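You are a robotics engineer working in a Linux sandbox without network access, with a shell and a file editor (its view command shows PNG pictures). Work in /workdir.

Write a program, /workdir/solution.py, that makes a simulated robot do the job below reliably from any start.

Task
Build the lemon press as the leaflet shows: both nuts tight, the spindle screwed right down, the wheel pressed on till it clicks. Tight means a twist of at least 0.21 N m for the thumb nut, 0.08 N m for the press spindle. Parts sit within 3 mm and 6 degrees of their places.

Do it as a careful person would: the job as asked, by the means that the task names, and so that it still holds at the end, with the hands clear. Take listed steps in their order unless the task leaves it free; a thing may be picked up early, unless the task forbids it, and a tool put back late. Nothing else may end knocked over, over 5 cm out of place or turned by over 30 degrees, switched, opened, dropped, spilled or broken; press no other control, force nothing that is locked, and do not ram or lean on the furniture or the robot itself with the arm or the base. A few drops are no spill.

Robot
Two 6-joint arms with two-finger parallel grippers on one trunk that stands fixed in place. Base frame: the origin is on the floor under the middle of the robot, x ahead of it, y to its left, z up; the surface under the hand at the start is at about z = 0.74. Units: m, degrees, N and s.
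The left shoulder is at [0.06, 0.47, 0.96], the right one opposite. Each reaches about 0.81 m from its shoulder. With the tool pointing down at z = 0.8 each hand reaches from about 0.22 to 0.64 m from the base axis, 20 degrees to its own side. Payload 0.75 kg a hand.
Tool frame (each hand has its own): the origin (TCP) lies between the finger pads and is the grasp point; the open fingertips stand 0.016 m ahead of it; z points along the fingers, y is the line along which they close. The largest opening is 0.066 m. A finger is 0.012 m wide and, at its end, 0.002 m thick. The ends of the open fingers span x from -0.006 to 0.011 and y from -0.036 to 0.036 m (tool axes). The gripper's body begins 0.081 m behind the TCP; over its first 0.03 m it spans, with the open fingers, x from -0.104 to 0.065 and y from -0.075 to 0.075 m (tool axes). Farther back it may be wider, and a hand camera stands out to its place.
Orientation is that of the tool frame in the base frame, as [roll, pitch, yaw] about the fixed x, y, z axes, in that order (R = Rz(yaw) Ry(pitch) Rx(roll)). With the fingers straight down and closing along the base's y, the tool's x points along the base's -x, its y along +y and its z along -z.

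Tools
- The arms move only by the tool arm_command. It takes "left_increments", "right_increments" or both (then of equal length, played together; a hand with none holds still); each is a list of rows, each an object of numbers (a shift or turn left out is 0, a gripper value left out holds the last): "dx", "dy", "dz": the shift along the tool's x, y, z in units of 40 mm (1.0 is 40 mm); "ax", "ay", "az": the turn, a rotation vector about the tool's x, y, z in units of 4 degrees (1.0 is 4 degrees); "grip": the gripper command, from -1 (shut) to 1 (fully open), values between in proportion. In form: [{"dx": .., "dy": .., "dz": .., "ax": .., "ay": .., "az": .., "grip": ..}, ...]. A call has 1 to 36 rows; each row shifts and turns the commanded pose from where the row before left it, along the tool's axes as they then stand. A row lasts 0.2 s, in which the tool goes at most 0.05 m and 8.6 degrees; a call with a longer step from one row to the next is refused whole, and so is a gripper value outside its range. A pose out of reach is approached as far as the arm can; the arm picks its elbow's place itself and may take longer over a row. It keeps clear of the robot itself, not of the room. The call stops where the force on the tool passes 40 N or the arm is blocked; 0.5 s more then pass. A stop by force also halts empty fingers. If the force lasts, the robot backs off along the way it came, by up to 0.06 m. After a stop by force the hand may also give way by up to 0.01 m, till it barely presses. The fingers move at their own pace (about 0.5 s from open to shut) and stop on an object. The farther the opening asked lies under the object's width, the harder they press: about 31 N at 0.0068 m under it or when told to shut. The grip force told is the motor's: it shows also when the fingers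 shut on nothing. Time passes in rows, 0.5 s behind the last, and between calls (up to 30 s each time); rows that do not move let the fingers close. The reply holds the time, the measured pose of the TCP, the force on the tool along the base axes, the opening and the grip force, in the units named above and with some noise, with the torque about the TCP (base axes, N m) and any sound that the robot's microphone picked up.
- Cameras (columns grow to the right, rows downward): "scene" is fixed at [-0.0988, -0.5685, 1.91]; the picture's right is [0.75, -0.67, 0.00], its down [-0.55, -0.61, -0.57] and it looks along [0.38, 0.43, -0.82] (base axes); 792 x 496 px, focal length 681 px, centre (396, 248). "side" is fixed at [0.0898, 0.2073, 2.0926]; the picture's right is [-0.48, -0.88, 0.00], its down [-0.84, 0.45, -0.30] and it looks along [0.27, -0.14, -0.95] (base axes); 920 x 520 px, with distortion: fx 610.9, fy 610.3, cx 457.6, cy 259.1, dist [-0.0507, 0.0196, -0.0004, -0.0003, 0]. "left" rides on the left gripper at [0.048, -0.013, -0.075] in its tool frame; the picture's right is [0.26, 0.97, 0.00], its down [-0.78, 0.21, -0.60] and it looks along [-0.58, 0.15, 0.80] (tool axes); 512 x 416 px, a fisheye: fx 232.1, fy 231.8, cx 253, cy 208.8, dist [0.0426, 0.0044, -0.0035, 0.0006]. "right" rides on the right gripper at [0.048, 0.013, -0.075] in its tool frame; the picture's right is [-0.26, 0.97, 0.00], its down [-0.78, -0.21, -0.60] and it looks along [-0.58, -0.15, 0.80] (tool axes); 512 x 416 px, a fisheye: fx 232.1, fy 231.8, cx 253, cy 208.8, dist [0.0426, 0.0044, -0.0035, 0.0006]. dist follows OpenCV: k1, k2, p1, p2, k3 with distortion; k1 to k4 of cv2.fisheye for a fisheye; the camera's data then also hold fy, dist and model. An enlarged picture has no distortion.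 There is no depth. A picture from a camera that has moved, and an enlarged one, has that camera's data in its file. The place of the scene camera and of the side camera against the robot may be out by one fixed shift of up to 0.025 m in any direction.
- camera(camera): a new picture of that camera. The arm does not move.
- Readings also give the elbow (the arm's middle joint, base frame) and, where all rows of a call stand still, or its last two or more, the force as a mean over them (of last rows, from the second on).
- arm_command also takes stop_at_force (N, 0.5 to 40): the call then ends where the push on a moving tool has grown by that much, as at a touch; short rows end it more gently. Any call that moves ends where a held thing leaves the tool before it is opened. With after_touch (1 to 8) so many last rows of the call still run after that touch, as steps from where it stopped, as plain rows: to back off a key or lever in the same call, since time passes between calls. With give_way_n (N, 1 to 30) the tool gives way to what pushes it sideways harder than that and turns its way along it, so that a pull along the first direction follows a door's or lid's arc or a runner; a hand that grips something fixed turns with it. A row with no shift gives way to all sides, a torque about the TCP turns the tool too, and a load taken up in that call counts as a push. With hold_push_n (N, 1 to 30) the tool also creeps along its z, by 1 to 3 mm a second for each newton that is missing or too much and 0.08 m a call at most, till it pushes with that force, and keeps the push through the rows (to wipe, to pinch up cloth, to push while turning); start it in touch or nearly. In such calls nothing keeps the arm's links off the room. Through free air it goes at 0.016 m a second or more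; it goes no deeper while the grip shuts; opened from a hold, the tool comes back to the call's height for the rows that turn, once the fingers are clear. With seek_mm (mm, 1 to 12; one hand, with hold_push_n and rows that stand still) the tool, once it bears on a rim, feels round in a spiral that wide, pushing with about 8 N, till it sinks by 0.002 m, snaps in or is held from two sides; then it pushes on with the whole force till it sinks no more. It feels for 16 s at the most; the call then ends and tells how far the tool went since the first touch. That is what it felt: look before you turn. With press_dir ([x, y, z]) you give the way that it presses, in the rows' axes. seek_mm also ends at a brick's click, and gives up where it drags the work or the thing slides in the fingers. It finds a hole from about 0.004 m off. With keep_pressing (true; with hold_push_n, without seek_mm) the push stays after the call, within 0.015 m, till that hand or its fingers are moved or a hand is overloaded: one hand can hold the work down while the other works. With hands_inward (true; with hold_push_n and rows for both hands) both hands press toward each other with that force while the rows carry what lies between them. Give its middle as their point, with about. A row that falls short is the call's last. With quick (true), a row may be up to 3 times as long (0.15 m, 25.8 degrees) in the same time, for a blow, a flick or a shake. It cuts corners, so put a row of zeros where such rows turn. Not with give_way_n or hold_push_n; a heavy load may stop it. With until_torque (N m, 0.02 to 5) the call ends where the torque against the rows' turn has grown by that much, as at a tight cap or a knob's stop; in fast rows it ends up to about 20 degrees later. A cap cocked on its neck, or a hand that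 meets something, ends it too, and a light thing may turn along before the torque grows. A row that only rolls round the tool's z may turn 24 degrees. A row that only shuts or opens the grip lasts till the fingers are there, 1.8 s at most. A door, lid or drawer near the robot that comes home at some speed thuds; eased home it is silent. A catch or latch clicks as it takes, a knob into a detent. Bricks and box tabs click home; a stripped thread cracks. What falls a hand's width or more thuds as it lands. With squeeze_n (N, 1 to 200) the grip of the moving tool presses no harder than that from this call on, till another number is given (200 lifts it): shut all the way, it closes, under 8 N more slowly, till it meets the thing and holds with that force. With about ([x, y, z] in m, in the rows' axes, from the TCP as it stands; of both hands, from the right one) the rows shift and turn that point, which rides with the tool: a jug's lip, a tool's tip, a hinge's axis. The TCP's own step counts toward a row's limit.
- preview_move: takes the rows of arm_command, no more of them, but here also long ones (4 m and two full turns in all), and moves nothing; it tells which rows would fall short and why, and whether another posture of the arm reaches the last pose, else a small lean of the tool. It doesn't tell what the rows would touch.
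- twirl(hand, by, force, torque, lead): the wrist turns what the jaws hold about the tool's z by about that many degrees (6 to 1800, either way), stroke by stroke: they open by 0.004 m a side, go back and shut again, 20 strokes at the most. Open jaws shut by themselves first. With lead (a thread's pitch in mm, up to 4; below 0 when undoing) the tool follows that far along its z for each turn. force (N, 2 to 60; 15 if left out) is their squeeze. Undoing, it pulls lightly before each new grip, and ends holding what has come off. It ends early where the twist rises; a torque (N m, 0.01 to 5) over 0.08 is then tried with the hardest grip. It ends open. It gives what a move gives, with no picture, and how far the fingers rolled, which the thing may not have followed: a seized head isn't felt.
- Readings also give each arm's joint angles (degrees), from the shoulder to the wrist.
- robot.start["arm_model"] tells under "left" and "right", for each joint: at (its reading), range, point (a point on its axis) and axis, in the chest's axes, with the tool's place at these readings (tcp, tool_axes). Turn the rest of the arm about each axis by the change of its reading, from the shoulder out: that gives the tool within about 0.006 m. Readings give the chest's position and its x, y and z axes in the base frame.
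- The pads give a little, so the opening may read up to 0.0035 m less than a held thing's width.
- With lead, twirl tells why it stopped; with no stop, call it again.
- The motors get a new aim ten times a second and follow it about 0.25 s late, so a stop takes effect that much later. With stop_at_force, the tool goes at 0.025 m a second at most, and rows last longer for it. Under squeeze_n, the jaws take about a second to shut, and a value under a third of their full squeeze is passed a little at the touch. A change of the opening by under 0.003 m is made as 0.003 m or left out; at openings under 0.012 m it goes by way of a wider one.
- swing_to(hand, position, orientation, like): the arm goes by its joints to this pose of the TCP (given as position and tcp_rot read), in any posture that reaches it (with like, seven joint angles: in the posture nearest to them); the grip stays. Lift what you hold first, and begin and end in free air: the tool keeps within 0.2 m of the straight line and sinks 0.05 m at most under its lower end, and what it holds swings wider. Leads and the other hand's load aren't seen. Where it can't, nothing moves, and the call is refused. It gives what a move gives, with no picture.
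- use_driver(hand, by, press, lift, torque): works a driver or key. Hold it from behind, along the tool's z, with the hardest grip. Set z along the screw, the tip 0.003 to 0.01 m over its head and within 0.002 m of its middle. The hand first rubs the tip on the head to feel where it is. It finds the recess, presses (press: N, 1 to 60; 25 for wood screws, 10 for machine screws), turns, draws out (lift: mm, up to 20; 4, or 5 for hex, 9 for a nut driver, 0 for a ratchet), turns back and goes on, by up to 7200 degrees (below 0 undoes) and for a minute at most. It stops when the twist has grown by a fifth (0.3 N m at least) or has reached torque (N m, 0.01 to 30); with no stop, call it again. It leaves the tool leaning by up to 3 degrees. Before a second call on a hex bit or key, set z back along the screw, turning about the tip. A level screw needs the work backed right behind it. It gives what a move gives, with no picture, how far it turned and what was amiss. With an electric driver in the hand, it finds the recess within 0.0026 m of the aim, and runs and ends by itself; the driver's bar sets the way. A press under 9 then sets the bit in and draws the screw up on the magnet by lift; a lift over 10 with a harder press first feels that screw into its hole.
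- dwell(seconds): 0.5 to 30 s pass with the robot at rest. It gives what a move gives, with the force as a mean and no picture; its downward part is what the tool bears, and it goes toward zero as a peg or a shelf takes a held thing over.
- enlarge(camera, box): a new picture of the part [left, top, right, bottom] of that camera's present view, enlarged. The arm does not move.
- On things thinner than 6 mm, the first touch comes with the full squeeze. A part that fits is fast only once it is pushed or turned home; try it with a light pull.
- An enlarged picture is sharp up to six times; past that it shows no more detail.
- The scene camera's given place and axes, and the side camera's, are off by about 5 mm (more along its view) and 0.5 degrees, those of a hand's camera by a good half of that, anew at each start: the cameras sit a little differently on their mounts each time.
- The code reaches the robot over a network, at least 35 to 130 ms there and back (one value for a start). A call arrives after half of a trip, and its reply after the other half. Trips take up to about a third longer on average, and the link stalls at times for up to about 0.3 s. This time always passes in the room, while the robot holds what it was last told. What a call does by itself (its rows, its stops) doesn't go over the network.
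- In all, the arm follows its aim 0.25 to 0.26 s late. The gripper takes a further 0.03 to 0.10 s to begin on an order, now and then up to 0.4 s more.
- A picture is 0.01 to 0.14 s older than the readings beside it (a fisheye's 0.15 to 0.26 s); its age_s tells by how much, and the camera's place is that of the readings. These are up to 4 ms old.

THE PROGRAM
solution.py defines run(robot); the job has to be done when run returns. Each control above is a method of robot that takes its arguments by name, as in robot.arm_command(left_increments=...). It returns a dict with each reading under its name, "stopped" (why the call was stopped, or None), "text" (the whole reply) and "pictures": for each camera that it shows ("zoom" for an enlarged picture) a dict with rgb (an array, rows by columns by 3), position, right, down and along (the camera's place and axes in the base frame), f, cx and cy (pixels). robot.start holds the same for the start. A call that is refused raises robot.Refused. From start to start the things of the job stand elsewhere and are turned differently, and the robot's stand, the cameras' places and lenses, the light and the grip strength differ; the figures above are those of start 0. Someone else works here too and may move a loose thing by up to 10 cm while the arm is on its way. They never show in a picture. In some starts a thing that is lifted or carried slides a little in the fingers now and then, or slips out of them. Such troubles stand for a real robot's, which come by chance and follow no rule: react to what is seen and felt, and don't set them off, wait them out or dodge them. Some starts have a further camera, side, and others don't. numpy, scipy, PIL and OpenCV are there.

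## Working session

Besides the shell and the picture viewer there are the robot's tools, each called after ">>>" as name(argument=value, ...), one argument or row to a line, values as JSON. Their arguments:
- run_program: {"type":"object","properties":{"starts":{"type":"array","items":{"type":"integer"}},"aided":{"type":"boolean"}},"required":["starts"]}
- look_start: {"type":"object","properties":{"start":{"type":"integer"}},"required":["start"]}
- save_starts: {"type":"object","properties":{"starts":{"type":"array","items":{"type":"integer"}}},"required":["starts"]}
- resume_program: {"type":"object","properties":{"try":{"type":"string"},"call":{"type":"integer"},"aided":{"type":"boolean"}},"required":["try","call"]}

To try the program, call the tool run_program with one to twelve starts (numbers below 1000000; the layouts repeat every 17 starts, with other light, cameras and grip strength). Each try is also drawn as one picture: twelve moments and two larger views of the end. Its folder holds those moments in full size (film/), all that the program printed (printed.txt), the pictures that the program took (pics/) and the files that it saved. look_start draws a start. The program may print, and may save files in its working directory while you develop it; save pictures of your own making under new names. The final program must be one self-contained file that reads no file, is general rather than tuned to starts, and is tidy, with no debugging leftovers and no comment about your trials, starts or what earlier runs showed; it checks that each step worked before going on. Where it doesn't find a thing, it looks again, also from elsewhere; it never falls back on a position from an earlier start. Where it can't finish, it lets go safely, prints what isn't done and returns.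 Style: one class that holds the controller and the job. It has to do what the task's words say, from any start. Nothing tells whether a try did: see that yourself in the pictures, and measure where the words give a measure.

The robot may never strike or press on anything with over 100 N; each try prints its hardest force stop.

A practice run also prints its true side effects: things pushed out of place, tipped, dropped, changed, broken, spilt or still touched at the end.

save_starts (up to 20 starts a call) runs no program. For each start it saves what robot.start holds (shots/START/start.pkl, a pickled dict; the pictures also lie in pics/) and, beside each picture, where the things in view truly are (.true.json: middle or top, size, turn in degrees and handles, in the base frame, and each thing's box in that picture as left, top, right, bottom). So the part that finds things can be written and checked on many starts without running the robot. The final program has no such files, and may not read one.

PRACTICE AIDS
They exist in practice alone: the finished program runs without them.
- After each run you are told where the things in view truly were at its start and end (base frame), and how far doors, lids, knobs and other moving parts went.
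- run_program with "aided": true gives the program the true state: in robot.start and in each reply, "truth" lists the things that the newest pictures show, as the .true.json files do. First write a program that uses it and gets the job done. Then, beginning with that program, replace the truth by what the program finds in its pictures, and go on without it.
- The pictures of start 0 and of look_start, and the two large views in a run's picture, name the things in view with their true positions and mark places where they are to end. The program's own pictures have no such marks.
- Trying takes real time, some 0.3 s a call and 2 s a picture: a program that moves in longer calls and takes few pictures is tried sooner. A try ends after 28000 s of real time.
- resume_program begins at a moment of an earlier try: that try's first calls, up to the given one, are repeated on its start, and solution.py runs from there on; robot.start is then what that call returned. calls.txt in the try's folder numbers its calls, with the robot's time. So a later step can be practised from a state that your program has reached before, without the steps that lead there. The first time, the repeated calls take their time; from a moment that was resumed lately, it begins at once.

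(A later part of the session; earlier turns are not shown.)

```bash
cd /workdir && cat src/55_plan.py src/65_screw.py
```

```text
    # ----------------------------------------------------------------------------------------------- planning

    def map_clutter(self, views):
        """Finds the table's edges and the room that other things take: all that no view sees the table through."""
        grid = np.stack(np.meshgrid(np.arange(180, 820, 8.0), np.arange(-760, 700, 8.0), TABLE + np.arange(0, 300, 15.0),
                                    indexing="ij"), axis=-1).astype(np.float32)
        free, taken = np.zeros(grid.shape[:3], bool), np.zeros(grid.shape[:2], int)
        for view in views:
            self.revisit(view)
            table, dark = self.colour_map(view, "table"), self.colour_map(view, "dark")
            pixels = self.project(view.picture, place_points(invert(self.where(view.camera)), grid))
            column, row = np.moveaxis(np.int32(pixels + 0.5).clip(0, np.subtract(dark.shape[::-1], 1)), -1, 0)
            inside = self.in_frame(view.picture, pixels)
            free |= inside & (cv2.erode(table, None) > 0.5)[row, column]
            known = self.silhouette(view, [body for body in self.bodies if body.shape and body.kind != "palm"])
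            strange = cv2.dilate(np.maximum(np.maximum(table, dark), known), np.ones((5, 5))) < 0.3
            taken += (inside & strange[row, column])[..., 0]
        self.revisit(self.latest)
        bare = grid[cv2.morphologyEx(np.uint8(free[..., 0]), cv2.MORPH_OPEN, np.ones((3, 3))) > 0][:, 0]
        self.front, self.left_edge = np.percentile(bare[:, 0], 0.5) - 6, np.percentile(bare[:, 1], 99.8)
        on_top = (grid[..., 0, 0] > self.front + 12) & (grid[..., 0, 1] < self.left_edge - 12)
        apart = cKDTree(self.obstacles(*self.arms.values())[:, :2]).query(grid[..., 0, :2])[0] > 14
        columns = cv2.morphologyEx(np.uint8((taken > 0) & ~free[..., 0] & on_top & apart), cv2.MORPH_OPEN, np.ones((2, 2)))
        solid = np.logical_and.accumulate(~free, axis=2) & (cv2.dilate(columns, None) > 0)[..., None]
        self.clutter = np.vstack([PLATFORM, grid[solid & ~binary_erosion(solid)] + 7 * UP])

    def obstacles(self, *apart):
        """Points on everything but these bodies and arms and what they carry."""
        left_out = {id(member) for body in apart for member in self.members(body)}
        return np.vstack([self.clutter] + [place_points(self.where(body), body.shape.skin[body.shape.normals[:, 2] > -0.9])
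                                           for body in self.bodies if body.shape and id(body) not in left_out])

    def room(self, arm, pose, opening, points, load=None, grazing=False):
        """How far a hand at a pose, and a load in it, stay from the table and from the points; 30 at most.
        Fingers that are allowed to graze need only just clear the table."""
        parts = [(arm.palm, pose)] + [(finger, pose @ shift(y=sign * opening / 2)) for sign, finger in zip((-1, 1), arm.fingers)]
        least = 30.0
        for part, at in parts + ([(load, pose @ load.pose)] if load else []):
            shape = part.shape
            height = (shape.corners @ at[2, :3]).min() + at[2, 3] - TABLE
            least = min(least, 12 * (height - 1) if grazing and part.kind == "finger" else height)
            near = points[np.abs((points - at[:3, 3]) @ at[:3, 2] - shape.middle[2]) < shape.half[2] + least]
            near = place_points(invert(at), near)
            gaps = (np.abs(near - shape.middle) - shape.half).max(axis=1)
            least = min(least, -depth_in(shape.planes, near[gaps < least]).max(initial=-30))
        return least

    def effort(self, arm, poses, reserve=1.0):
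        """How hard a hand finds it to take these poses: stretch, lean and twist. Infinite if it cannot,
        or if its joints keep less than this share of the usual reserve for corrections."""
        joints, least = [], np.inf
        for pose in poses:
            joints.append(self.joints_for(arm, pose))
            if joints[-1] is None:
                return np.inf
            least = min(least, *np.minimum(joints[-1] - LOWEST_JOINTS, HIGHEST_JOINTS - joints[-1]) / JOINT_RESERVE)
            if least < reserve:
                return np.inf
        _, _, elbow, roll, pitch, twist = np.abs(joints).T
        return ((max(0, 55 - elbow.min()) / 22) ** 2 + (angle_between(poses[0][:3, 2], -UP) / 40) ** 2
                + (twist.max() / 170) ** 4 + (roll.max() / 90) ** 2 + max(0, 30 - pitch.min()) / 15 + 6 * max(0, 1 - least) ** 0.5)

    @staticmethod
    def pick_poses(pose, rise):
        """The tool's poses for taking a thing: standing off, coming in, grasping, lifting."""
        return [pose @ shift(z=-STAND_OFF), pose @ shift(z=-STAND_OFF / 2), pose, shift(z=rise) @ pose]

    @staticmethod
    def put_poses(pose, goal):
        """The tool's poses for putting a thing in: hovering, going down, letting go, backing off."""
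        return [shift(z=goal.entry + HOVER) @ pose, shift(z=goal.entry / 2 + goal.drop) @ pose,
                shift(z=goal.drop) @ pose, shift(z=goal.drop) @ pose @ shift(z=-STAND_OFF)]

    def plan(self, body, start, goal, fresh=False):
        """The best arm, grasp and seat for taking a body from a pose, or from the hand that holds it, to a goal."""
        holder = next((arm for arm in self.arms.values() if arm.held is body and arm.side in goal.sides and not fresh), None)
        if holder and goal.parent and (holder.grasp.use not in goal.uses or self.is_askew(holder)):
            return None
        if holder:
            choices = [(holder, Record(**dict(vars(holder.grasp), pose=invert(body.pose))))]
        else:
            choices = [(self.arms[side], grasp) for side in goal.sides for grasp in GRASPS[body.kind] if grasp.use in goal.uses]
        seats, known, options = goal.seat @ np.array(goal.alike), {}, []
        rise = body.rise if fresh or all(arm.held is not body for arm in self.arms.values()) else 0
        reserve = 0.3 if "shift" in goal.uses else 1.0

        def cached(name, arm, pose, compute):
            key = name, arm.side, (pose[:3].round(2) + 0.0).tobytes()
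            if key not in known:
                known[key] = compute()
            return known[key]

        for arm, grasp in choices:
            pick = start @ grasp.pose
            first = 0.0 if holder else self.effort(arm, self.pick_poses(pick, rise), reserve) if pick[2, 2] < -0.55 else np.inf
            if first < np.inf:
                for seat, put in zip(seats, self.where(goal.parent) @ seats @ grasp.pose):
                    if put[2, 2] < -0.55:
                        second = cached("effort", arm, put, lambda: self.effort(arm, self.put_poses(put, goal), not holder))
                        wrist = abs(self.twist_of(arm, put) - self.twist_of(arm, pick)) / 400
                        options.append(Record(cost=first + second + wrist + grasp.cost, arm=arm, grasp=grasp, seat=seat, pick=pick, put=put))
        points = self.obstacles(body, *self.arms.values())
        at_pick = points if rise else self.obstacles(body, self.other(body.parent))
        own, best = place_points(start, body.shape.skin), None
        for option in sorted((option for option in options if option.cost < np.inf), key=lambda option: option.cost):
            if best and option.cost > best.cost - 0.02:
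                break
            arm, grasp = option.arm, option.grasp
            room = cached("put", arm, option.put, lambda: min(
                self.room(arm, shift(z=3 * bool(holder)) @ pose, grasp.width + 2 * RELEASE, points, grazing=True)
                for pose in self.put_poses(option.put, goal))) + bool(holder)
            if room > 1.2 and not holder:
                room = min(room, cached("pick", arm, option.pick, lambda: min(
                    [self.room(arm, pose, grasp.opening, at_pick, grazing=True) for pose in self.pick_poses(option.pick, rise)]
                    + [30 * (self.room(arm, option.pick, grasp.opening, own) > 1.2)])))
            option.cost += max(0, 7 - room) / 6 + max(0, 18 - room) / 60
            if room > 1.2 and (best is None or option.cost < best.cost):
                best = option
        return best

    @staticmethod
    def twist_of(arm, pose):
        """Roughly the wrist's angle for a pose of the tool."""
        outward = pose[:2, 3] - SHOULDER[arm.side][:2]
        return np.arctan2(outward[0] * pose[1, 1] - outward[1] * pose[0, 1], outward @ pose[:2, 1]) / RADIAN % 360 - 90

    def free_poses(self, body, sides, keep_clear):
        """Poses in which a body has room on the table, those first that are roomy, near and handy for these arms."""
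        spots = np.array(list(itertools.product(np.arange(self.front, 640, 12), np.arange(-620, self.left_edge, 12))))
        others = cKDTree(np.vstack([self.obstacles(body, *self.arms.values())[:, :2], *keep_clear]))

        def spare(points):
            return np.minimum(others.query(points)[0], np.minimum(points[:, 0] - self.front, self.left_edge - points[:, 1]) + 8)

        room = spare(spots) - body.shape.half[:2].min()
        cost = (np.maximum(0, 45 - room) + length(spots - self.where(body)[:2, 3]) / 20
                + sum(np.abs(length(spots - SHOULDER[side][:2]) - 420).clip(70) for side in sides) / 3)
        tried = []
        for spot in spots[np.argsort(cost)][room[np.argsort(cost)] > 9]:
            if len(tried) < 8 and all(length(spot - other) > 40 for other in tried):
                poses = [on_table(*spot, yaw) @ shift(*-place_points(resting, body.shape.middle)[:2]) @ resting
                         for resting, period in RESTINGS[body.kind] for yaw in range(0, period or 1, 30)]
                poses = [pose for pose in poses if spare(place_points(pose, body.shape.skin[::5])[:, :2]).min() > 9]
                tried += [spot] * bool(poses)
                yield from poses

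    def raised(self, arm, pose, height, pull):
        """Joint readings for the tool lifted to a height and drawn toward the shoulder, at least by the pull."""
        inward, rise = unit((SHOULDER[arm.side] - pose[:3, 3]) * [1, 1, 0]), max(0, height - pose[2, 3])
        for distance in np.arange(pull, 300 * bool(rise or pull), 10):
            joints = self.joints_for(arm, shift(*inward * distance + rise * UP) @ pose)
            if joints is not None and joints[2] > LOWEST_JOINTS[2] + 5:
                return joints
        return self.line(arm, pose, pose, 1)[0]

    def exposure(self, arm, path):
        """What a way costs: its length, and with a load also how far that would fall and how near to the table's edge."""
        if not arm.held:
            return len(path)
        x, y, z = np.transpose([place_points(self.pose_for(arm, joints) @ arm.held.pose, arm.held.shape.middle) for joints in path[::2]])
        return len(path) * np.mean(1 + 6 * (z - TABLE) / np.minimum(x - self.front, self.left_edge - y).clip(30, 200))

    def low_stops(self, arm, goal):
        """Poses on the way to a goal up to which a load may be carried without rising much."""
        step, height = self.line(arm, goal, goal, 1)[0] - arm.joints, self.where(arm)[2, 3] + 15
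        poses = [self.pose_for(arm, arm.joints + share * step) for share in (0.35, 0.6) if arm.held and goal[2, 3] > height + 50]
        poses = [shift(z=height - pose[2, 3]) @ pose for pose in poses]
        return [pose for pose in poses if self.effort(arm, [pose]) < np.inf]

    def route(self, arm, goal, opening):
        """Joint readings, one for each row, that take the tool to a pose clear of everything."""
        start, points = self.where(arm), self.obstacles(arm)
        slack = np.array([self.room(arm, pose, opening, points, arm.held) - 3 for pose in (start, goal)])

        def is_clear(path, margin):
            for k in np.argsort(np.arange(len(path)) % 4, kind="stable"):
                pose = self.pose_for(arm, path[k])
                away = [length(pose[:3, 3] - at[:3, 3]) + angle_between(pose[:3, 0], at[:3, 0]) for at in (start, goal)]
                if self.room(arm, pose, opening, points, arm.held) < min(margin, *(slack + 0.1 * np.array(away))):
                    return False
            return True

        def paths_between(first, last):
            for height, (slant, pull) in itertools.product(TABLE + np.array([0, 70, 110, 150, 190, 230, 280, 330]),
                                                           ((0, 0), (0, 70), (30, 30), (70, 70), (0, 160), (30, 160))):
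                stops = [arm.joints] + [self.raised(arm, *stop) for stop in ((first, 0, 0), (first, height, slant), (first, height, pull),
                                                                             (last, height, pull), (last, height, slant), (last, 0, 0))]
                stops += self.line(arm, goal, goal, 1)
                yield [joints for pair in zip(stops, stops[1:]) if np.abs(pair[1] - pair[0]).max() > 0.3
                       for joints in self.sweep(arm.side, *pair)] or stops[-1:]

        def roomier(pose):
            asides = [pose] + [shift(*step, 10) @ pose for step in circle(30, corners=12)]
            return max((aside for aside in asides if aside is pose or self.effort(arm, [aside], 0) < np.inf),
                       key=lambda aside: min(20, self.room(arm, aside, opening, points, arm.held)))

        for margins, sidestep in (((22, 12, 5), False), ((12, 5, 1), True)):
            ends = [map(roomier, (start, goal))] if sidestep else [(first, goal) for first in [start] + self.low_stops(arm, goal)]
            paths = sorted((path for pair in ends for path in paths_between(*pair)), key=lambda path: self.exposure(arm, path))
            for margin, path in itertools.product(margins, paths):
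                if is_clear(path, margin):
                    return path
        raise self.Trouble("there is no clear way for the hand")

    def travel(self, arm, goal, opening=None):
        """Takes the tool to a pose through free air. An arm that is too hemmed in to renew its aim does so there."""
        with contextlib.suppress(self.Trouble):
            self.renew_aim(arm)
        path = self.route(arm, goal, max(arm.opening, opening or 0))
        before = path[max(0, len(path) - 3)]
        self.follow(arm, path, opening, rest=1)
        self.learn_friction(arm, before)
        arm.parked = False
        self.renew_aim(arm)

    def park(self, *arms):
        for arm in arms:
            if not arm.parked:
                self.travel(arm, leaning(arm.side, SHOULDER[arm.side] * [1, 0.8, 1] + [190, 0, 50]))
                arm.parked = True


    # ----------------------------------------------------------------------------------------------- screwing

    @staticmethod
    def wound(arm):
        """How far the wrist has turned from the beginning of a stroke."""
        return arm.joints[5] * JOINT_SIGNS[arm.side][5] + STROKE / 2

    def stroke(self, arm, degrees, pace=23.0, **options):
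        """Turns what the fingers hold and gives the twist that it then resists with."""
        reply = self.roll(arm, degrees, pace, **options)
        return max(reply[arm.side + "_ft_torque"][2], options.get("until_torque", 0) if reply["stopped"] else 0)

    def start_thread(self, arm, goal, seat):
        """Works the load down to its thread, gives it the first turn under a light push and opens the fingers."""
        body, seat = arm.held, seat @ turn("z", self.wound(arm))
        self.travel(arm, self.above(arm, goal, seat, goal.entry + HOVER))
        self.watch_load(arm, goal.marks)
        self.enter(arm, goal, seat)
        for height in np.arange(goal.entry - goal.lead_in - 3.5, goal.thread + 4, -3.5):
            stage = self.above(arm, goal, seat, height)
            self.slide(arm, stage, 3)
            self.roll(arm, 60)
            self.roll(arm, -60)
            if self.where(arm)[2, 3] > stage[2, 3] + 4.5:
                self.back_out(arm, goal, seat, "sticks in its hole")
        if self.lower(arm, self.above(arm, goal, seat, goal.thread - 3), 3) > 6.5:
            self.back_out(arm, goal, seat, "sticks before its thread")
        self.roll(arm, STROKE, until_torque=0.2)
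        self.watch_load(arm)
        height = (invert(self.where(goal.parent)) @ self.where(body))[2, 3]
        self.put(body, goal.parent, shift(*seat[:2, 3], height), [0.2, 0.2, 1, 0.2, 0.2, 0])
        arm.held = None
        self.slide(arm, self.where(arm))
        self.set_grip(arm, arm.grasp.opening)

    def take_thread(self, arm, body, goal, squeeze):
        """Winds the wrist back and shuts the fingers on a part that sits on its thread, wherever the hand is."""
        grasp = next(grasp for grasp in GRASPS[body.kind] if grasp.use == "twirl")

        def wound_back():
            pose = self.where(body) @ grasp.pose
            joints = self.line(arm, pose, pose, 1)[0]
            return pose @ turn("z", -joints[5] * JOINT_SIGNS[arm.side][5] - STROKE / 2)

        if length(self.where(arm)[:3, 3] - wound_back()[:3, 3]) > 12:
            self.park(self.other(arm))
            self.close_in(arm, body, Record(**dict(vars(grasp), pose=invert(self.where(body)) @ wound_back())))
        if arm.opening < grasp.width + 4:
            self.set_grip(arm, grasp.opening)
        self.renew_aim(arm)
        sunk = wound_back()[2, 3] - self.where(arm)[2, 3]
        if sunk > 0.5:
            self.slide(arm, shift(z=sunk + 1) @ self.where(arm), 2, rest=1)
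        self.roll(arm, -self.wound(arm), rest=2)
        self.loosen(body, [0, 0, 1 + goal.pitch / 2, 0, 0, 0])
        if not self.sight(self.look(arm), body):
            self.let_go(arm, grasp.opening)
            self.lost = body
            raise self.Trouble(f"the {body.kind} is not on its thread")
        self.settle(arm, wound_back(), 0.9, height=0.6)
        self.set_grip(arm, 0, squeeze_n=squeeze)
        if abs(arm.opening + 1 - grasp.width) > 3:
            self.let_go(arm, grasp.opening)
            raise self.Trouble(f"the fingers missed the {body.kind}")

    def catch_thread(self, arm, body, goal):
        """Lifts a part that has slid past the start of its thread, and lets it down on that slowly."""
        for height in (goal.thread + 4, goal.thread - 3):
            before = self.where(arm)
            self.slide(arm, shift(z=goal.seat[2, 3] + height - body.pose[2, 3]) @ before, 1.2, rest=1)
            body.pose = shift(z=self.where(arm)[2, 3] - before[2, 3]) @ body.pose
        self.loosen(body, [0, 0, 2, 0, 0, 0])

    def screw_home(self, body, goal):
        """Runs a part down its thread with a light grip, then tightens it in small steps, well past its torque."""
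        arm = self.arms[min(goal.sides, key=lambda side: length(self.where(body)[:3, 3] - SHOULDER[side]))]
        try:
            for _ in range(int(1.5 * goal.thread / goal.pitch * 360 / STROKE) + 3):
                self.take_thread(arm, body, goal, LIGHT_GRIP)
                near = body.pose[2, 3] < goal.seat[2, 3] + 2 + goal.pitch
                if self.stroke(arm, STROKE, 12 if near else 23, until_torque=0.13) >= 0.13:
                    break
            else:
                self.catch_thread(arm, body, goal)
                raise self.Trouble(f"the {body.kind} does not come to its stop")
            self.take_thread(arm, body, goal, goal.grip)
            twists = []
            while len(twists) < 13 and max(twists, default=0) < goal.torque + 0.13:
                twists.append(self.stroke(arm, 2))
            self.roll(arm, (arm.joints - arm.aim)[5] * JOINT_SIGNS[arm.side][5])
        finally:
            self.set_grip(arm, 2 * body.shape.half[0] + 14, squeeze_n=HARD_GRIP)
        if body.pose[2, 3] > goal.seat[2, 3] + 4 or max(twists) < goal.torque + 0.06:
            raise self.Trouble(f"the {body.kind} is not tight")
        self.put(body, goal.parent, goal.seat, [0.2, 0.2, 0.5, 0.2, 0.2, 0])
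        self.let_go(arm, arm.opening)
```

```bash
cd /workdir && cat src/60_handling.py
```

```text
    # ----------------------------------------------------------------------------------------------- handling

    def look(self, arm):
        arm.view = self.make_view(self.robot.camera(camera=arm.side)["pictures"][arm.side], arm.camera)
        return arm.view

    def confirm(self, view, body, *spreads):
        """Looks for a body where it should be, allowing it more play only where that fits clearly better.
        True if it shows there in its colours."""
        recall = best = self.remember()
        needed = 0.55
        for spread in spreads or [np.zeros(6)]:
            self.loosen(body, spread)
            share = self.observe(view, body)
            if share > needed and self.resemblance(view, [body])[1] > max(0.15, 1.1 - share):
                best, needed = self.remember(), share + 0.13
            recall()
            if needed > 0.88:
                break
        best()
        return best is not recall

    def root_of(self, body):
        return body if body.parent is None or body.parent.kind == "arm" else self.root_of(body.parent)

    def sight(self, view, body):
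        """True if a resting body, or what it stands in, shows about where it should be."""
        root = self.root_of(body)
        if root.parent is not None:
            return self.confirm(view, body, *SLIPS)
        nudge = FLAT * [1, 1, 0, 0, 0, 40 / root.shape.radius]
        found = self.confirm(view, root, 0.4 * nudge, 4 * nudge)
        return found if root is body else self.confirm(view, body)

    def shows(self, arm, marks):
        """True if enough of one of the marks lies open to the arm's camera to tell where it is."""
        return any(len(self.edges(arm.view, mark.shape, invert(self.where(arm.camera)) @ self.where(mark),
                                  self.screens(arm.camera, mark))[0]) > 70 for mark in marks)

    def vantage(self, arm, hover, marks):
        """The pose nearest to a hover from which the marks show past the load."""
        points = self.obstacles(arm, self.other(arm))
        offsets = sorted(itertools.product((0, -45, 45, -90, 90), (0, -45, 45, -90, 90), (0, 45, 120, 160)), key=length)
        try:
            for offset in offsets:
                pose = shift(*offset) @ hover
                if self.effort(arm, [pose]) < np.inf and (not any(offset) or self.room(arm, pose, arm.opening, points, arm.held) > 8):
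                    arm.joints = self.joints_for(arm, pose)
                    if self.shows(arm, marks):
                        return pose
        finally:
            arm.joints = self.latest.stances[BOTH.index(arm.side)][0]
        return hover

    def holds(self, arm, view):
        return arm.opening > arm.grasp.width - 7 and self.confirm(view, arm.held, *SLIPS)

    @staticmethod
    def is_askew(arm):
        """True if the load has turned or slid so far in the fingers that it has to be taken anew."""
        tilt = angle_between(arm.held.pose[:3, 2], arm.grasp.pose[2, :3])
        slide = place_points(arm.held.pose, arm.grasp.pose[:3, 3])
        return tilt > 20 or (arm.grasp.use == "twirl" and (tilt > 6 or length(slide * [1.6, 0, 1]) > 5.5))

    def watch_load(self, arm, marks=()):
        """Looks how the load sits in the fingers and where the marks are that it is to meet."""
        view = self.look(arm)
        if not self.holds(arm, view):
            raise self.Trouble(f"the {arm.held.kind} is not in the fingers as it should be")
        if marks and not any([self.sight(view, marks[0])] + [self.confirm(view, mark) for mark in marks[1:]]) \
                and self.shows(arm, marks):
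            self.lost = self.root_of(marks[0])
            raise self.Trouble(f"the {marks[0].kind} is not where it was")

    def close_in(self, arm, body, grasp):
        """Brings the open fingers round a body by sight and shuts them."""
        planned = self.where(body) @ grasp.pose
        self.travel(arm, planned @ shift(z=-STAND_OFF), grasp.opening)
        for distance in (STAND_OFF / 2, 0):
            if not self.sight(self.look(arm), body):
                self.lost = body
                raise self.Trouble(f"the {body.kind} is not where it was")
            goal = self.where(body) @ grasp.pose
            if np.abs(twist_between(planned, goal)).max() > 9:
                raise self.Trouble(f"the {body.kind} has been moved")
            if not distance:
                self.settle(arm, goal @ shift(z=-STAND_OFF / 2), 2.5)
            self.slide(arm, goal @ shift(z=-distance - 1), 7, rest=1)
        self.settle(arm, goal, 0.9 if grasp.use == "twirl" else 1.2, height=0.6)
        self.set_grip(arm, 0)
        if abs(arm.opening + 1.5 - grasp.width) > 4:
            self.let_go(arm, grasp.opening)
            self.lost = body
            raise self.Trouble(f"the fingers missed the {body.kind}")

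    def pick(self, arm, body, grasp):
        """Takes a body from where it rests, or from the other hand."""
        giver = self.other(arm)
        if giver.held is not body:
            self.park(giver)
        self.close_in(arm, body, grasp)
        along = twist_between(self.where(arm), self.where(body) @ grasp.pose) * [1, 0, 1, 0, 1, 0]
        self.put(body, arm, pose_of(along) @ invert(grasp.pose), [0.5, 0.25, 0.5, 1.5, 0.7, 0.7], kept=[1, 0, 1, 0, 1, 0])
        arm.held, arm.grasp = body, grasp
        if giver.held is body:
            self.let_go(giver, giver.grasp.opening + 10)
            self.park(giver)
        else:
            self.slide(arm, shift(z=body.rise) @ self.where(arm), 6, rest=1)
        self.watch_load(arm)

    def let_go(self, arm, opening):
        arm.held, arm.aim_known = None, False
        self.set_grip(arm, opening)
        self.slide(arm, self.where(arm) @ shift(z=-STAND_OFF), 9, rest=1)

    def other(self, arm):
        return self.arms["right" if arm.side == "left" else "left"]

    def lower(self, arm, pose, speed=4.0):
        """Goes down to a pose in short stages, pressing a little if need be, and tells how far above it the tool stays."""
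        distance = self.where(arm)[2, 3] - pose[2, 3]
        for height in np.linspace(distance, 0, int(max(distance, 0) / 18) + 2)[1:]:
            stage = shift(z=height) @ pose
            self.slide(arm, stage, speed)
            lag = self.where(arm)[2, 3] - stage[2, 3]
            if lag > (5 if height else 2):
                self.play([(arm, [arm.aim + (self.line(arm, stage, stage, 1)[0] - arm.joints) * min(1, 6 / lag)])])
                if self.where(arm)[2, 3] > stage[2, 3] + 5:
                    break
        return self.where(arm)[2, 3] - pose[2, 3]

    def above(self, arm, goal, seat, height):
        """The tool's pose that holds its load at a height over its seat."""
        return self.where(goal.parent) @ shift(z=height) @ seat @ invert(arm.held.pose)

    def corner_heights(self, body, goal, seat):
        """How far each corner of a body is above where it lies in its seat."""
        return place_points(invert(self.where(goal.parent)) @ self.where(body) - seat, body.shape.corners)[:, 2]

    def line_up(self, arm, goal, seat, aside=(0, 0)):
        """Brings the load's foot by sight to just over where it enters."""
        for _ in range(3):
            self.slide(arm, self.above(arm, goal, seat, goal.entry + 7), 6, rest=1)
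            before = self.above(arm, goal, seat, 0)
            self.watch_load(arm, goal.marks)
            if np.abs(twist_between(before, self.above(arm, goal, seat, 0))).max() < 2.5:
                break
        foot = place_points(arm.held.pose @ invert(seat), (seat @ shift(*arm.held.shape.middle))[:3, 3] * [1, 1, 0]
                            + UP * place_points(seat, arm.held.shape.corners)[:, 2].min())
        self.settle(arm, shift(*aside) @ self.above(arm, goal, seat, goal.entry + 3), 0.7, foot,
                    arm.held.shape.half[0] * (arm.held.kind not in ROUND))

    def enter(self, arm, goal, seat):
        """Starts the load into its seat, trying a little aside where it bears on a rim or gives way in the fingers.
        A long load that catches at one end is levered round in them."""
        depth = min(goal.lead_in, goal.entry - goal.drop)
        for aside in itertools.islice(goal.pecks, len(PECKS)):
            self.line_up(arm, goal, seat, aside)
            if goal.parent and self.is_askew(arm):
                self.back_out(arm, goal, seat, "has shifted in the fingers")
            lag = self.lower(arm, shift(*aside) @ self.above(arm, goal, seat, goal.entry - depth))
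            if depth < 4:
                return
            if lag < 0.5 * depth:
                self.loosen(arm.held, [0, 0, 0, 0, arm.held.shape.radius / 40, 0])
                self.watch_load(arm)
                heights = self.corner_heights(arm.held, goal, seat)
                if heights.max() < goal.entry - depth + goal.slack and np.ptp(heights) < 7:
                    return
        self.back_out(arm, goal, seat, "does not go in")

    def back_out(self, arm, goal, seat, complaint):
        """Lifts a load that is stuck straight out of its seat until it shows clear of it, and raises Trouble."""
        for _ in range(3):
            clear = self.corner_heights(arm.held, goal, seat).min() - goal.entry
            if clear < HOVER / 2:
                self.slide(arm, shift(z=HOVER - clear) @ self.where(arm), 7)
                self.watch_load(arm)
        raise self.Trouble(f"the {arm.held.kind} {complaint}")

    def put_in(self, arm, goal, seat):
        """Lowers the load into its seat and lets go."""
        body = arm.held
        self.enter(arm, goal, seat)
        if self.lower(arm, self.above(arm, goal, seat, goal.drop - 1.5), 6) > 4.5:
            self.back_out(arm, goal, seat, "sticks on its way in")
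        if goal.drop:
            self.slide(arm, shift(z=1.5) @ self.where(arm), 3)
        self.release(arm, goal, seat)
        self.check_seat(arm, body, goal)

    def release(self, arm, goal, seat):
        self.put(arm.held, goal.parent, seat, goal.play, kept=FLAT * (goal.parent is None))
        arm.held.rise = max(RISE, goal.entry + 10)
        self.let_go(arm, arm.grasp.width + 2 * RELEASE)

    @staticmethod
    def seated(body, goal):
        """True if the belief has the body in its seat."""
        if goal.parent is None or body.parent is not goal.parent or goal.loose:
            return False
        offset = place_points(body.pose, body.shape.middle) - place_points(goal.seat, body.shape.middle)
        offset[2] -= np.clip(offset[2], 0, goal.thread)
        turns = [twist_between(goal.seat @ alike, body.pose)[3:] * [1, 1, body.kind not in ROUND] for alike in goal.alike]
        return length(offset) < 2.2 + 1.5 * goal.play[0] and length(np.array(turns)).min() < 5

    def check_seat(self, arm, body, goal):
        """Raises Trouble unless the body shows in its seat."""
        view = self.look(arm)
        for mark in goal.marks:
            self.confirm(view, mark)
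        recall = self.remember()
        if not (self.confirm(view, body, *SEAT_DOUBTS) if goal.parent else self.sight(view, body)):
            self.lost = body
            raise self.Trouble(f"the {body.kind} is not where it was put")
        if goal.parent:
            if not self.seated(body, goal):
                raise self.Trouble(f"the {body.kind} is not seated")
            recall()
            self.confirm(view, body)

    @staticmethod
    def goal_for(body, parent, seat, **details):
        """Where a body is to go. Heights are counted from the seat: at the entry it meets its counterpart, at the drop
        it is let go, at the thread it begins to screw. It goes freely by the lead-in at least, and has caught on
        something if a corner stays behind by more than the slack. The play tells how loosely it sits. The marks are
        looked at on the way in. A push fit is loose until it has snapped in."""
        return Record(**{**dict(parent=parent, seat=seat, alike=ALIKE[body.kind], entry=0.0, drop=0.0, thread=0.0,
                                lead_in=7.0, slack=5.5, play=FLAT * [0.4, 0.4, 0, 0, 0, 0.5], marks=[], loose=False,
                                sides=BOTH, uses=("carry", "twirl"), pecks=itertools.cycle(PECKS), finish=None), **details})

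    def nudge(self, body):
        """Presses the shut fingertips lightly on top of a body that no grasp fits, and draws it toward free room."""
        skin, points = place_points(body.pose, body.shape.skin), self.obstacles(body, *self.arms.values())
        others, top = cKDTree(points), skin[skin[:, 2] > skin[:, 2].max() - 2].mean(axis=0)
        step = max(at_height(circle(30, corners=16), 0), key=lambda step: others.query(skin + step)[0].clip(0, 30).mean())
        strokes = [(arm, [shift(*at) @ touch.pose for at in (RISE * UP, -3 * UP, step - 3 * UP, step + RISE * UP)])
                   for arm in self.arms.values() for touch in pinches(top - step / 15, ALL_ROUND, LEANS, 0, 0)]
        for arm, poses in sorted(strokes, key=lambda pair: self.effort(*pair) + abs(pair[1][0][:3, 1] @ unit(step))):
            if self.effort(arm, poses) < np.inf and min(self.room(arm, shift(z=5) @ pose, 0, points) for pose in poses) > 1:
                self.park(self.other(arm))
                self.travel(arm, poses[0], 0)
                self.settle(arm, poses[0], 1.2, height=1)
                path = [joints for pair in zip(poses, poses[1:]) for joints in self.line(arm, *pair, 3)]
                return self.follow(arm, path)

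    def set_aside(self, body, goal, keep_clear=()):
        """Moves a body to a free spot on the table from where one grasp takes it to its goal, if it has one.
        For a body that has fallen over, it may have to do if that grasp sets it upright."""
        start, holders = self.where(body), [arm for arm in self.arms.values() if arm.held is body]
        rightings = (False, True) if max((start @ alike)[2, 2] for alike in goal.alike) > -0.7 else (True,)
        if not holders and not self.plan(body, start, self.goal_for(body, None, shift(z=2) @ start, uses=ON_TABLE)):
            self.lost = body
            if body.parent is None and body.last_seen is not None:
                self.nudge(body)
            raise self.Trouble(f"the {body.kind} lies out of the hands' reach")
        for righting, sides in itertools.product(rightings, dict.fromkeys([tuple(goal.sides), BOTH, *zip(BOTH)])):
            for pose in self.free_poses(body, sides, keep_clear):
                stop = self.goal_for(body, None, pose, uses=ON_TABLE, sides=[arm.side for arm in holders] or BOTH)
                onward = self.goal_for(body, None, on_table(*pose[:2, 3]), uses=ON_TABLE) if righting else goal
                if self.plan(body, start, stop) and (goal.seat is None or self.plan(body, pose, onward, fresh=True)):
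                    return self.carry(body, stop)
        self.lost = body
        for arm in holders:
            self.put_down(arm)
        raise self.Trouble(f"no hand can take the {body.kind} where it belongs")

    def fetch(self, body, goal):
        """Takes a body and holds it over its goal; gives the arm and the seat."""
        if self.is_missing(body):
            self.lost = self.root_of(body)
            raise self.Trouble(f"the {self.lost.kind} has not been found")
        plan = self.plan(body, self.where(body), goal)
        for _ in range(2):
            if plan is None:
                self.set_aside(body, goal)
                plan = self.plan(body, self.where(body), goal)
        if plan and plan.arm.held is not body:
            self.pick(plan.arm, body, plan.grasp)
            plan = self.plan(body, self.where(body), goal)
        if plan is None:
            raise self.Trouble(f"the {body.kind} cannot be taken to its place from where it is")
        arm, seat = plan.arm, plan.seat
        if goal.parent:
            body.places = [(goal.parent, seat)] + [place for place in body.places if place[0] is not goal.parent]
        self.park(self.other(arm))
        hover = self.above(arm, goal, seat, goal.entry + HOVER)
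        vantage = self.vantage(arm, hover, goal.marks) if goal.marks else hover
        self.travel(arm, vantage)
        self.watch_load(arm, goal.marks)
        moved = self.above(arm, goal, seat, goal.entry + HOVER)
        if np.abs(twist_between(vantage, moved)).max() > 8:
            self.travel(arm, moved)
        return arm, seat

    def carry(self, body, goal):
        if not self.seated(body, goal):
            arm, seat = self.fetch(body, goal)
            (goal.finish or self.put_in)(arm, goal, seat)

    def persist(self, action, *arguments):
        """Tries an action until it works, and between tries sorts out what has gone wrong."""
        for tries_left in range(8, -1, -1):
            try:
                self.recover()
                return action(*arguments)
            except self.Trouble as trouble:
                if not tries_left or isinstance(trouble, self.Missing):
                    raise

    def put_down(self, arm):
        """Lowers whatever the fingers hold onto a free part of the table until it touches, and lets go."""
        body, tool = arm.held, self.where(arm)
        height = length(place_points(body.pose, body.shape.corners)).max() + 10
        for spot in self.free_poses(body, [arm.side], ()):
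            for pose in (shift(*spot[:3, 3] - self.where(body)[:3, 3]) @ tool, leaning(arm.side, spot[:3, 3])):
                steps = [shift(z=TABLE + z - pose[2, 3]) @ pose for z in np.arange(height, 20, -5)]
                if self.effort(arm, steps) < np.inf and self.room(arm, steps[-1], WIDEST, self.obstacles(arm), grazing=True) > 3:
                    self.travel(arm, steps[0])
                    any(self.lower(arm, step) > 3.5 for step in steps)
                    self.put(body, None, self.where(body), np.zeros(6))
                    return self.let_go(arm, min(WIDEST, arm.opening + 20))
        raise self.Trouble(f"there is no room to put the {body.kind} down")

    def recover(self):
        """Frees a hand whose load is gone or askew, and searches for what is missing."""
        for arm in self.arms.values():
            if arm.held and not self.holds(arm, self.look(arm)):
                self.lost = arm.held
                if arm.opening > 0.2:
                    self.put_down(arm)
                else:
                    self.put(self.lost, None, self.where(self.lost), np.zeros(6))
                    arm.held = None
        if self.lost and all(arm.held is not self.lost for arm in self.arms.values()):
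            self.search(self.lost)
        self.lost = None
```

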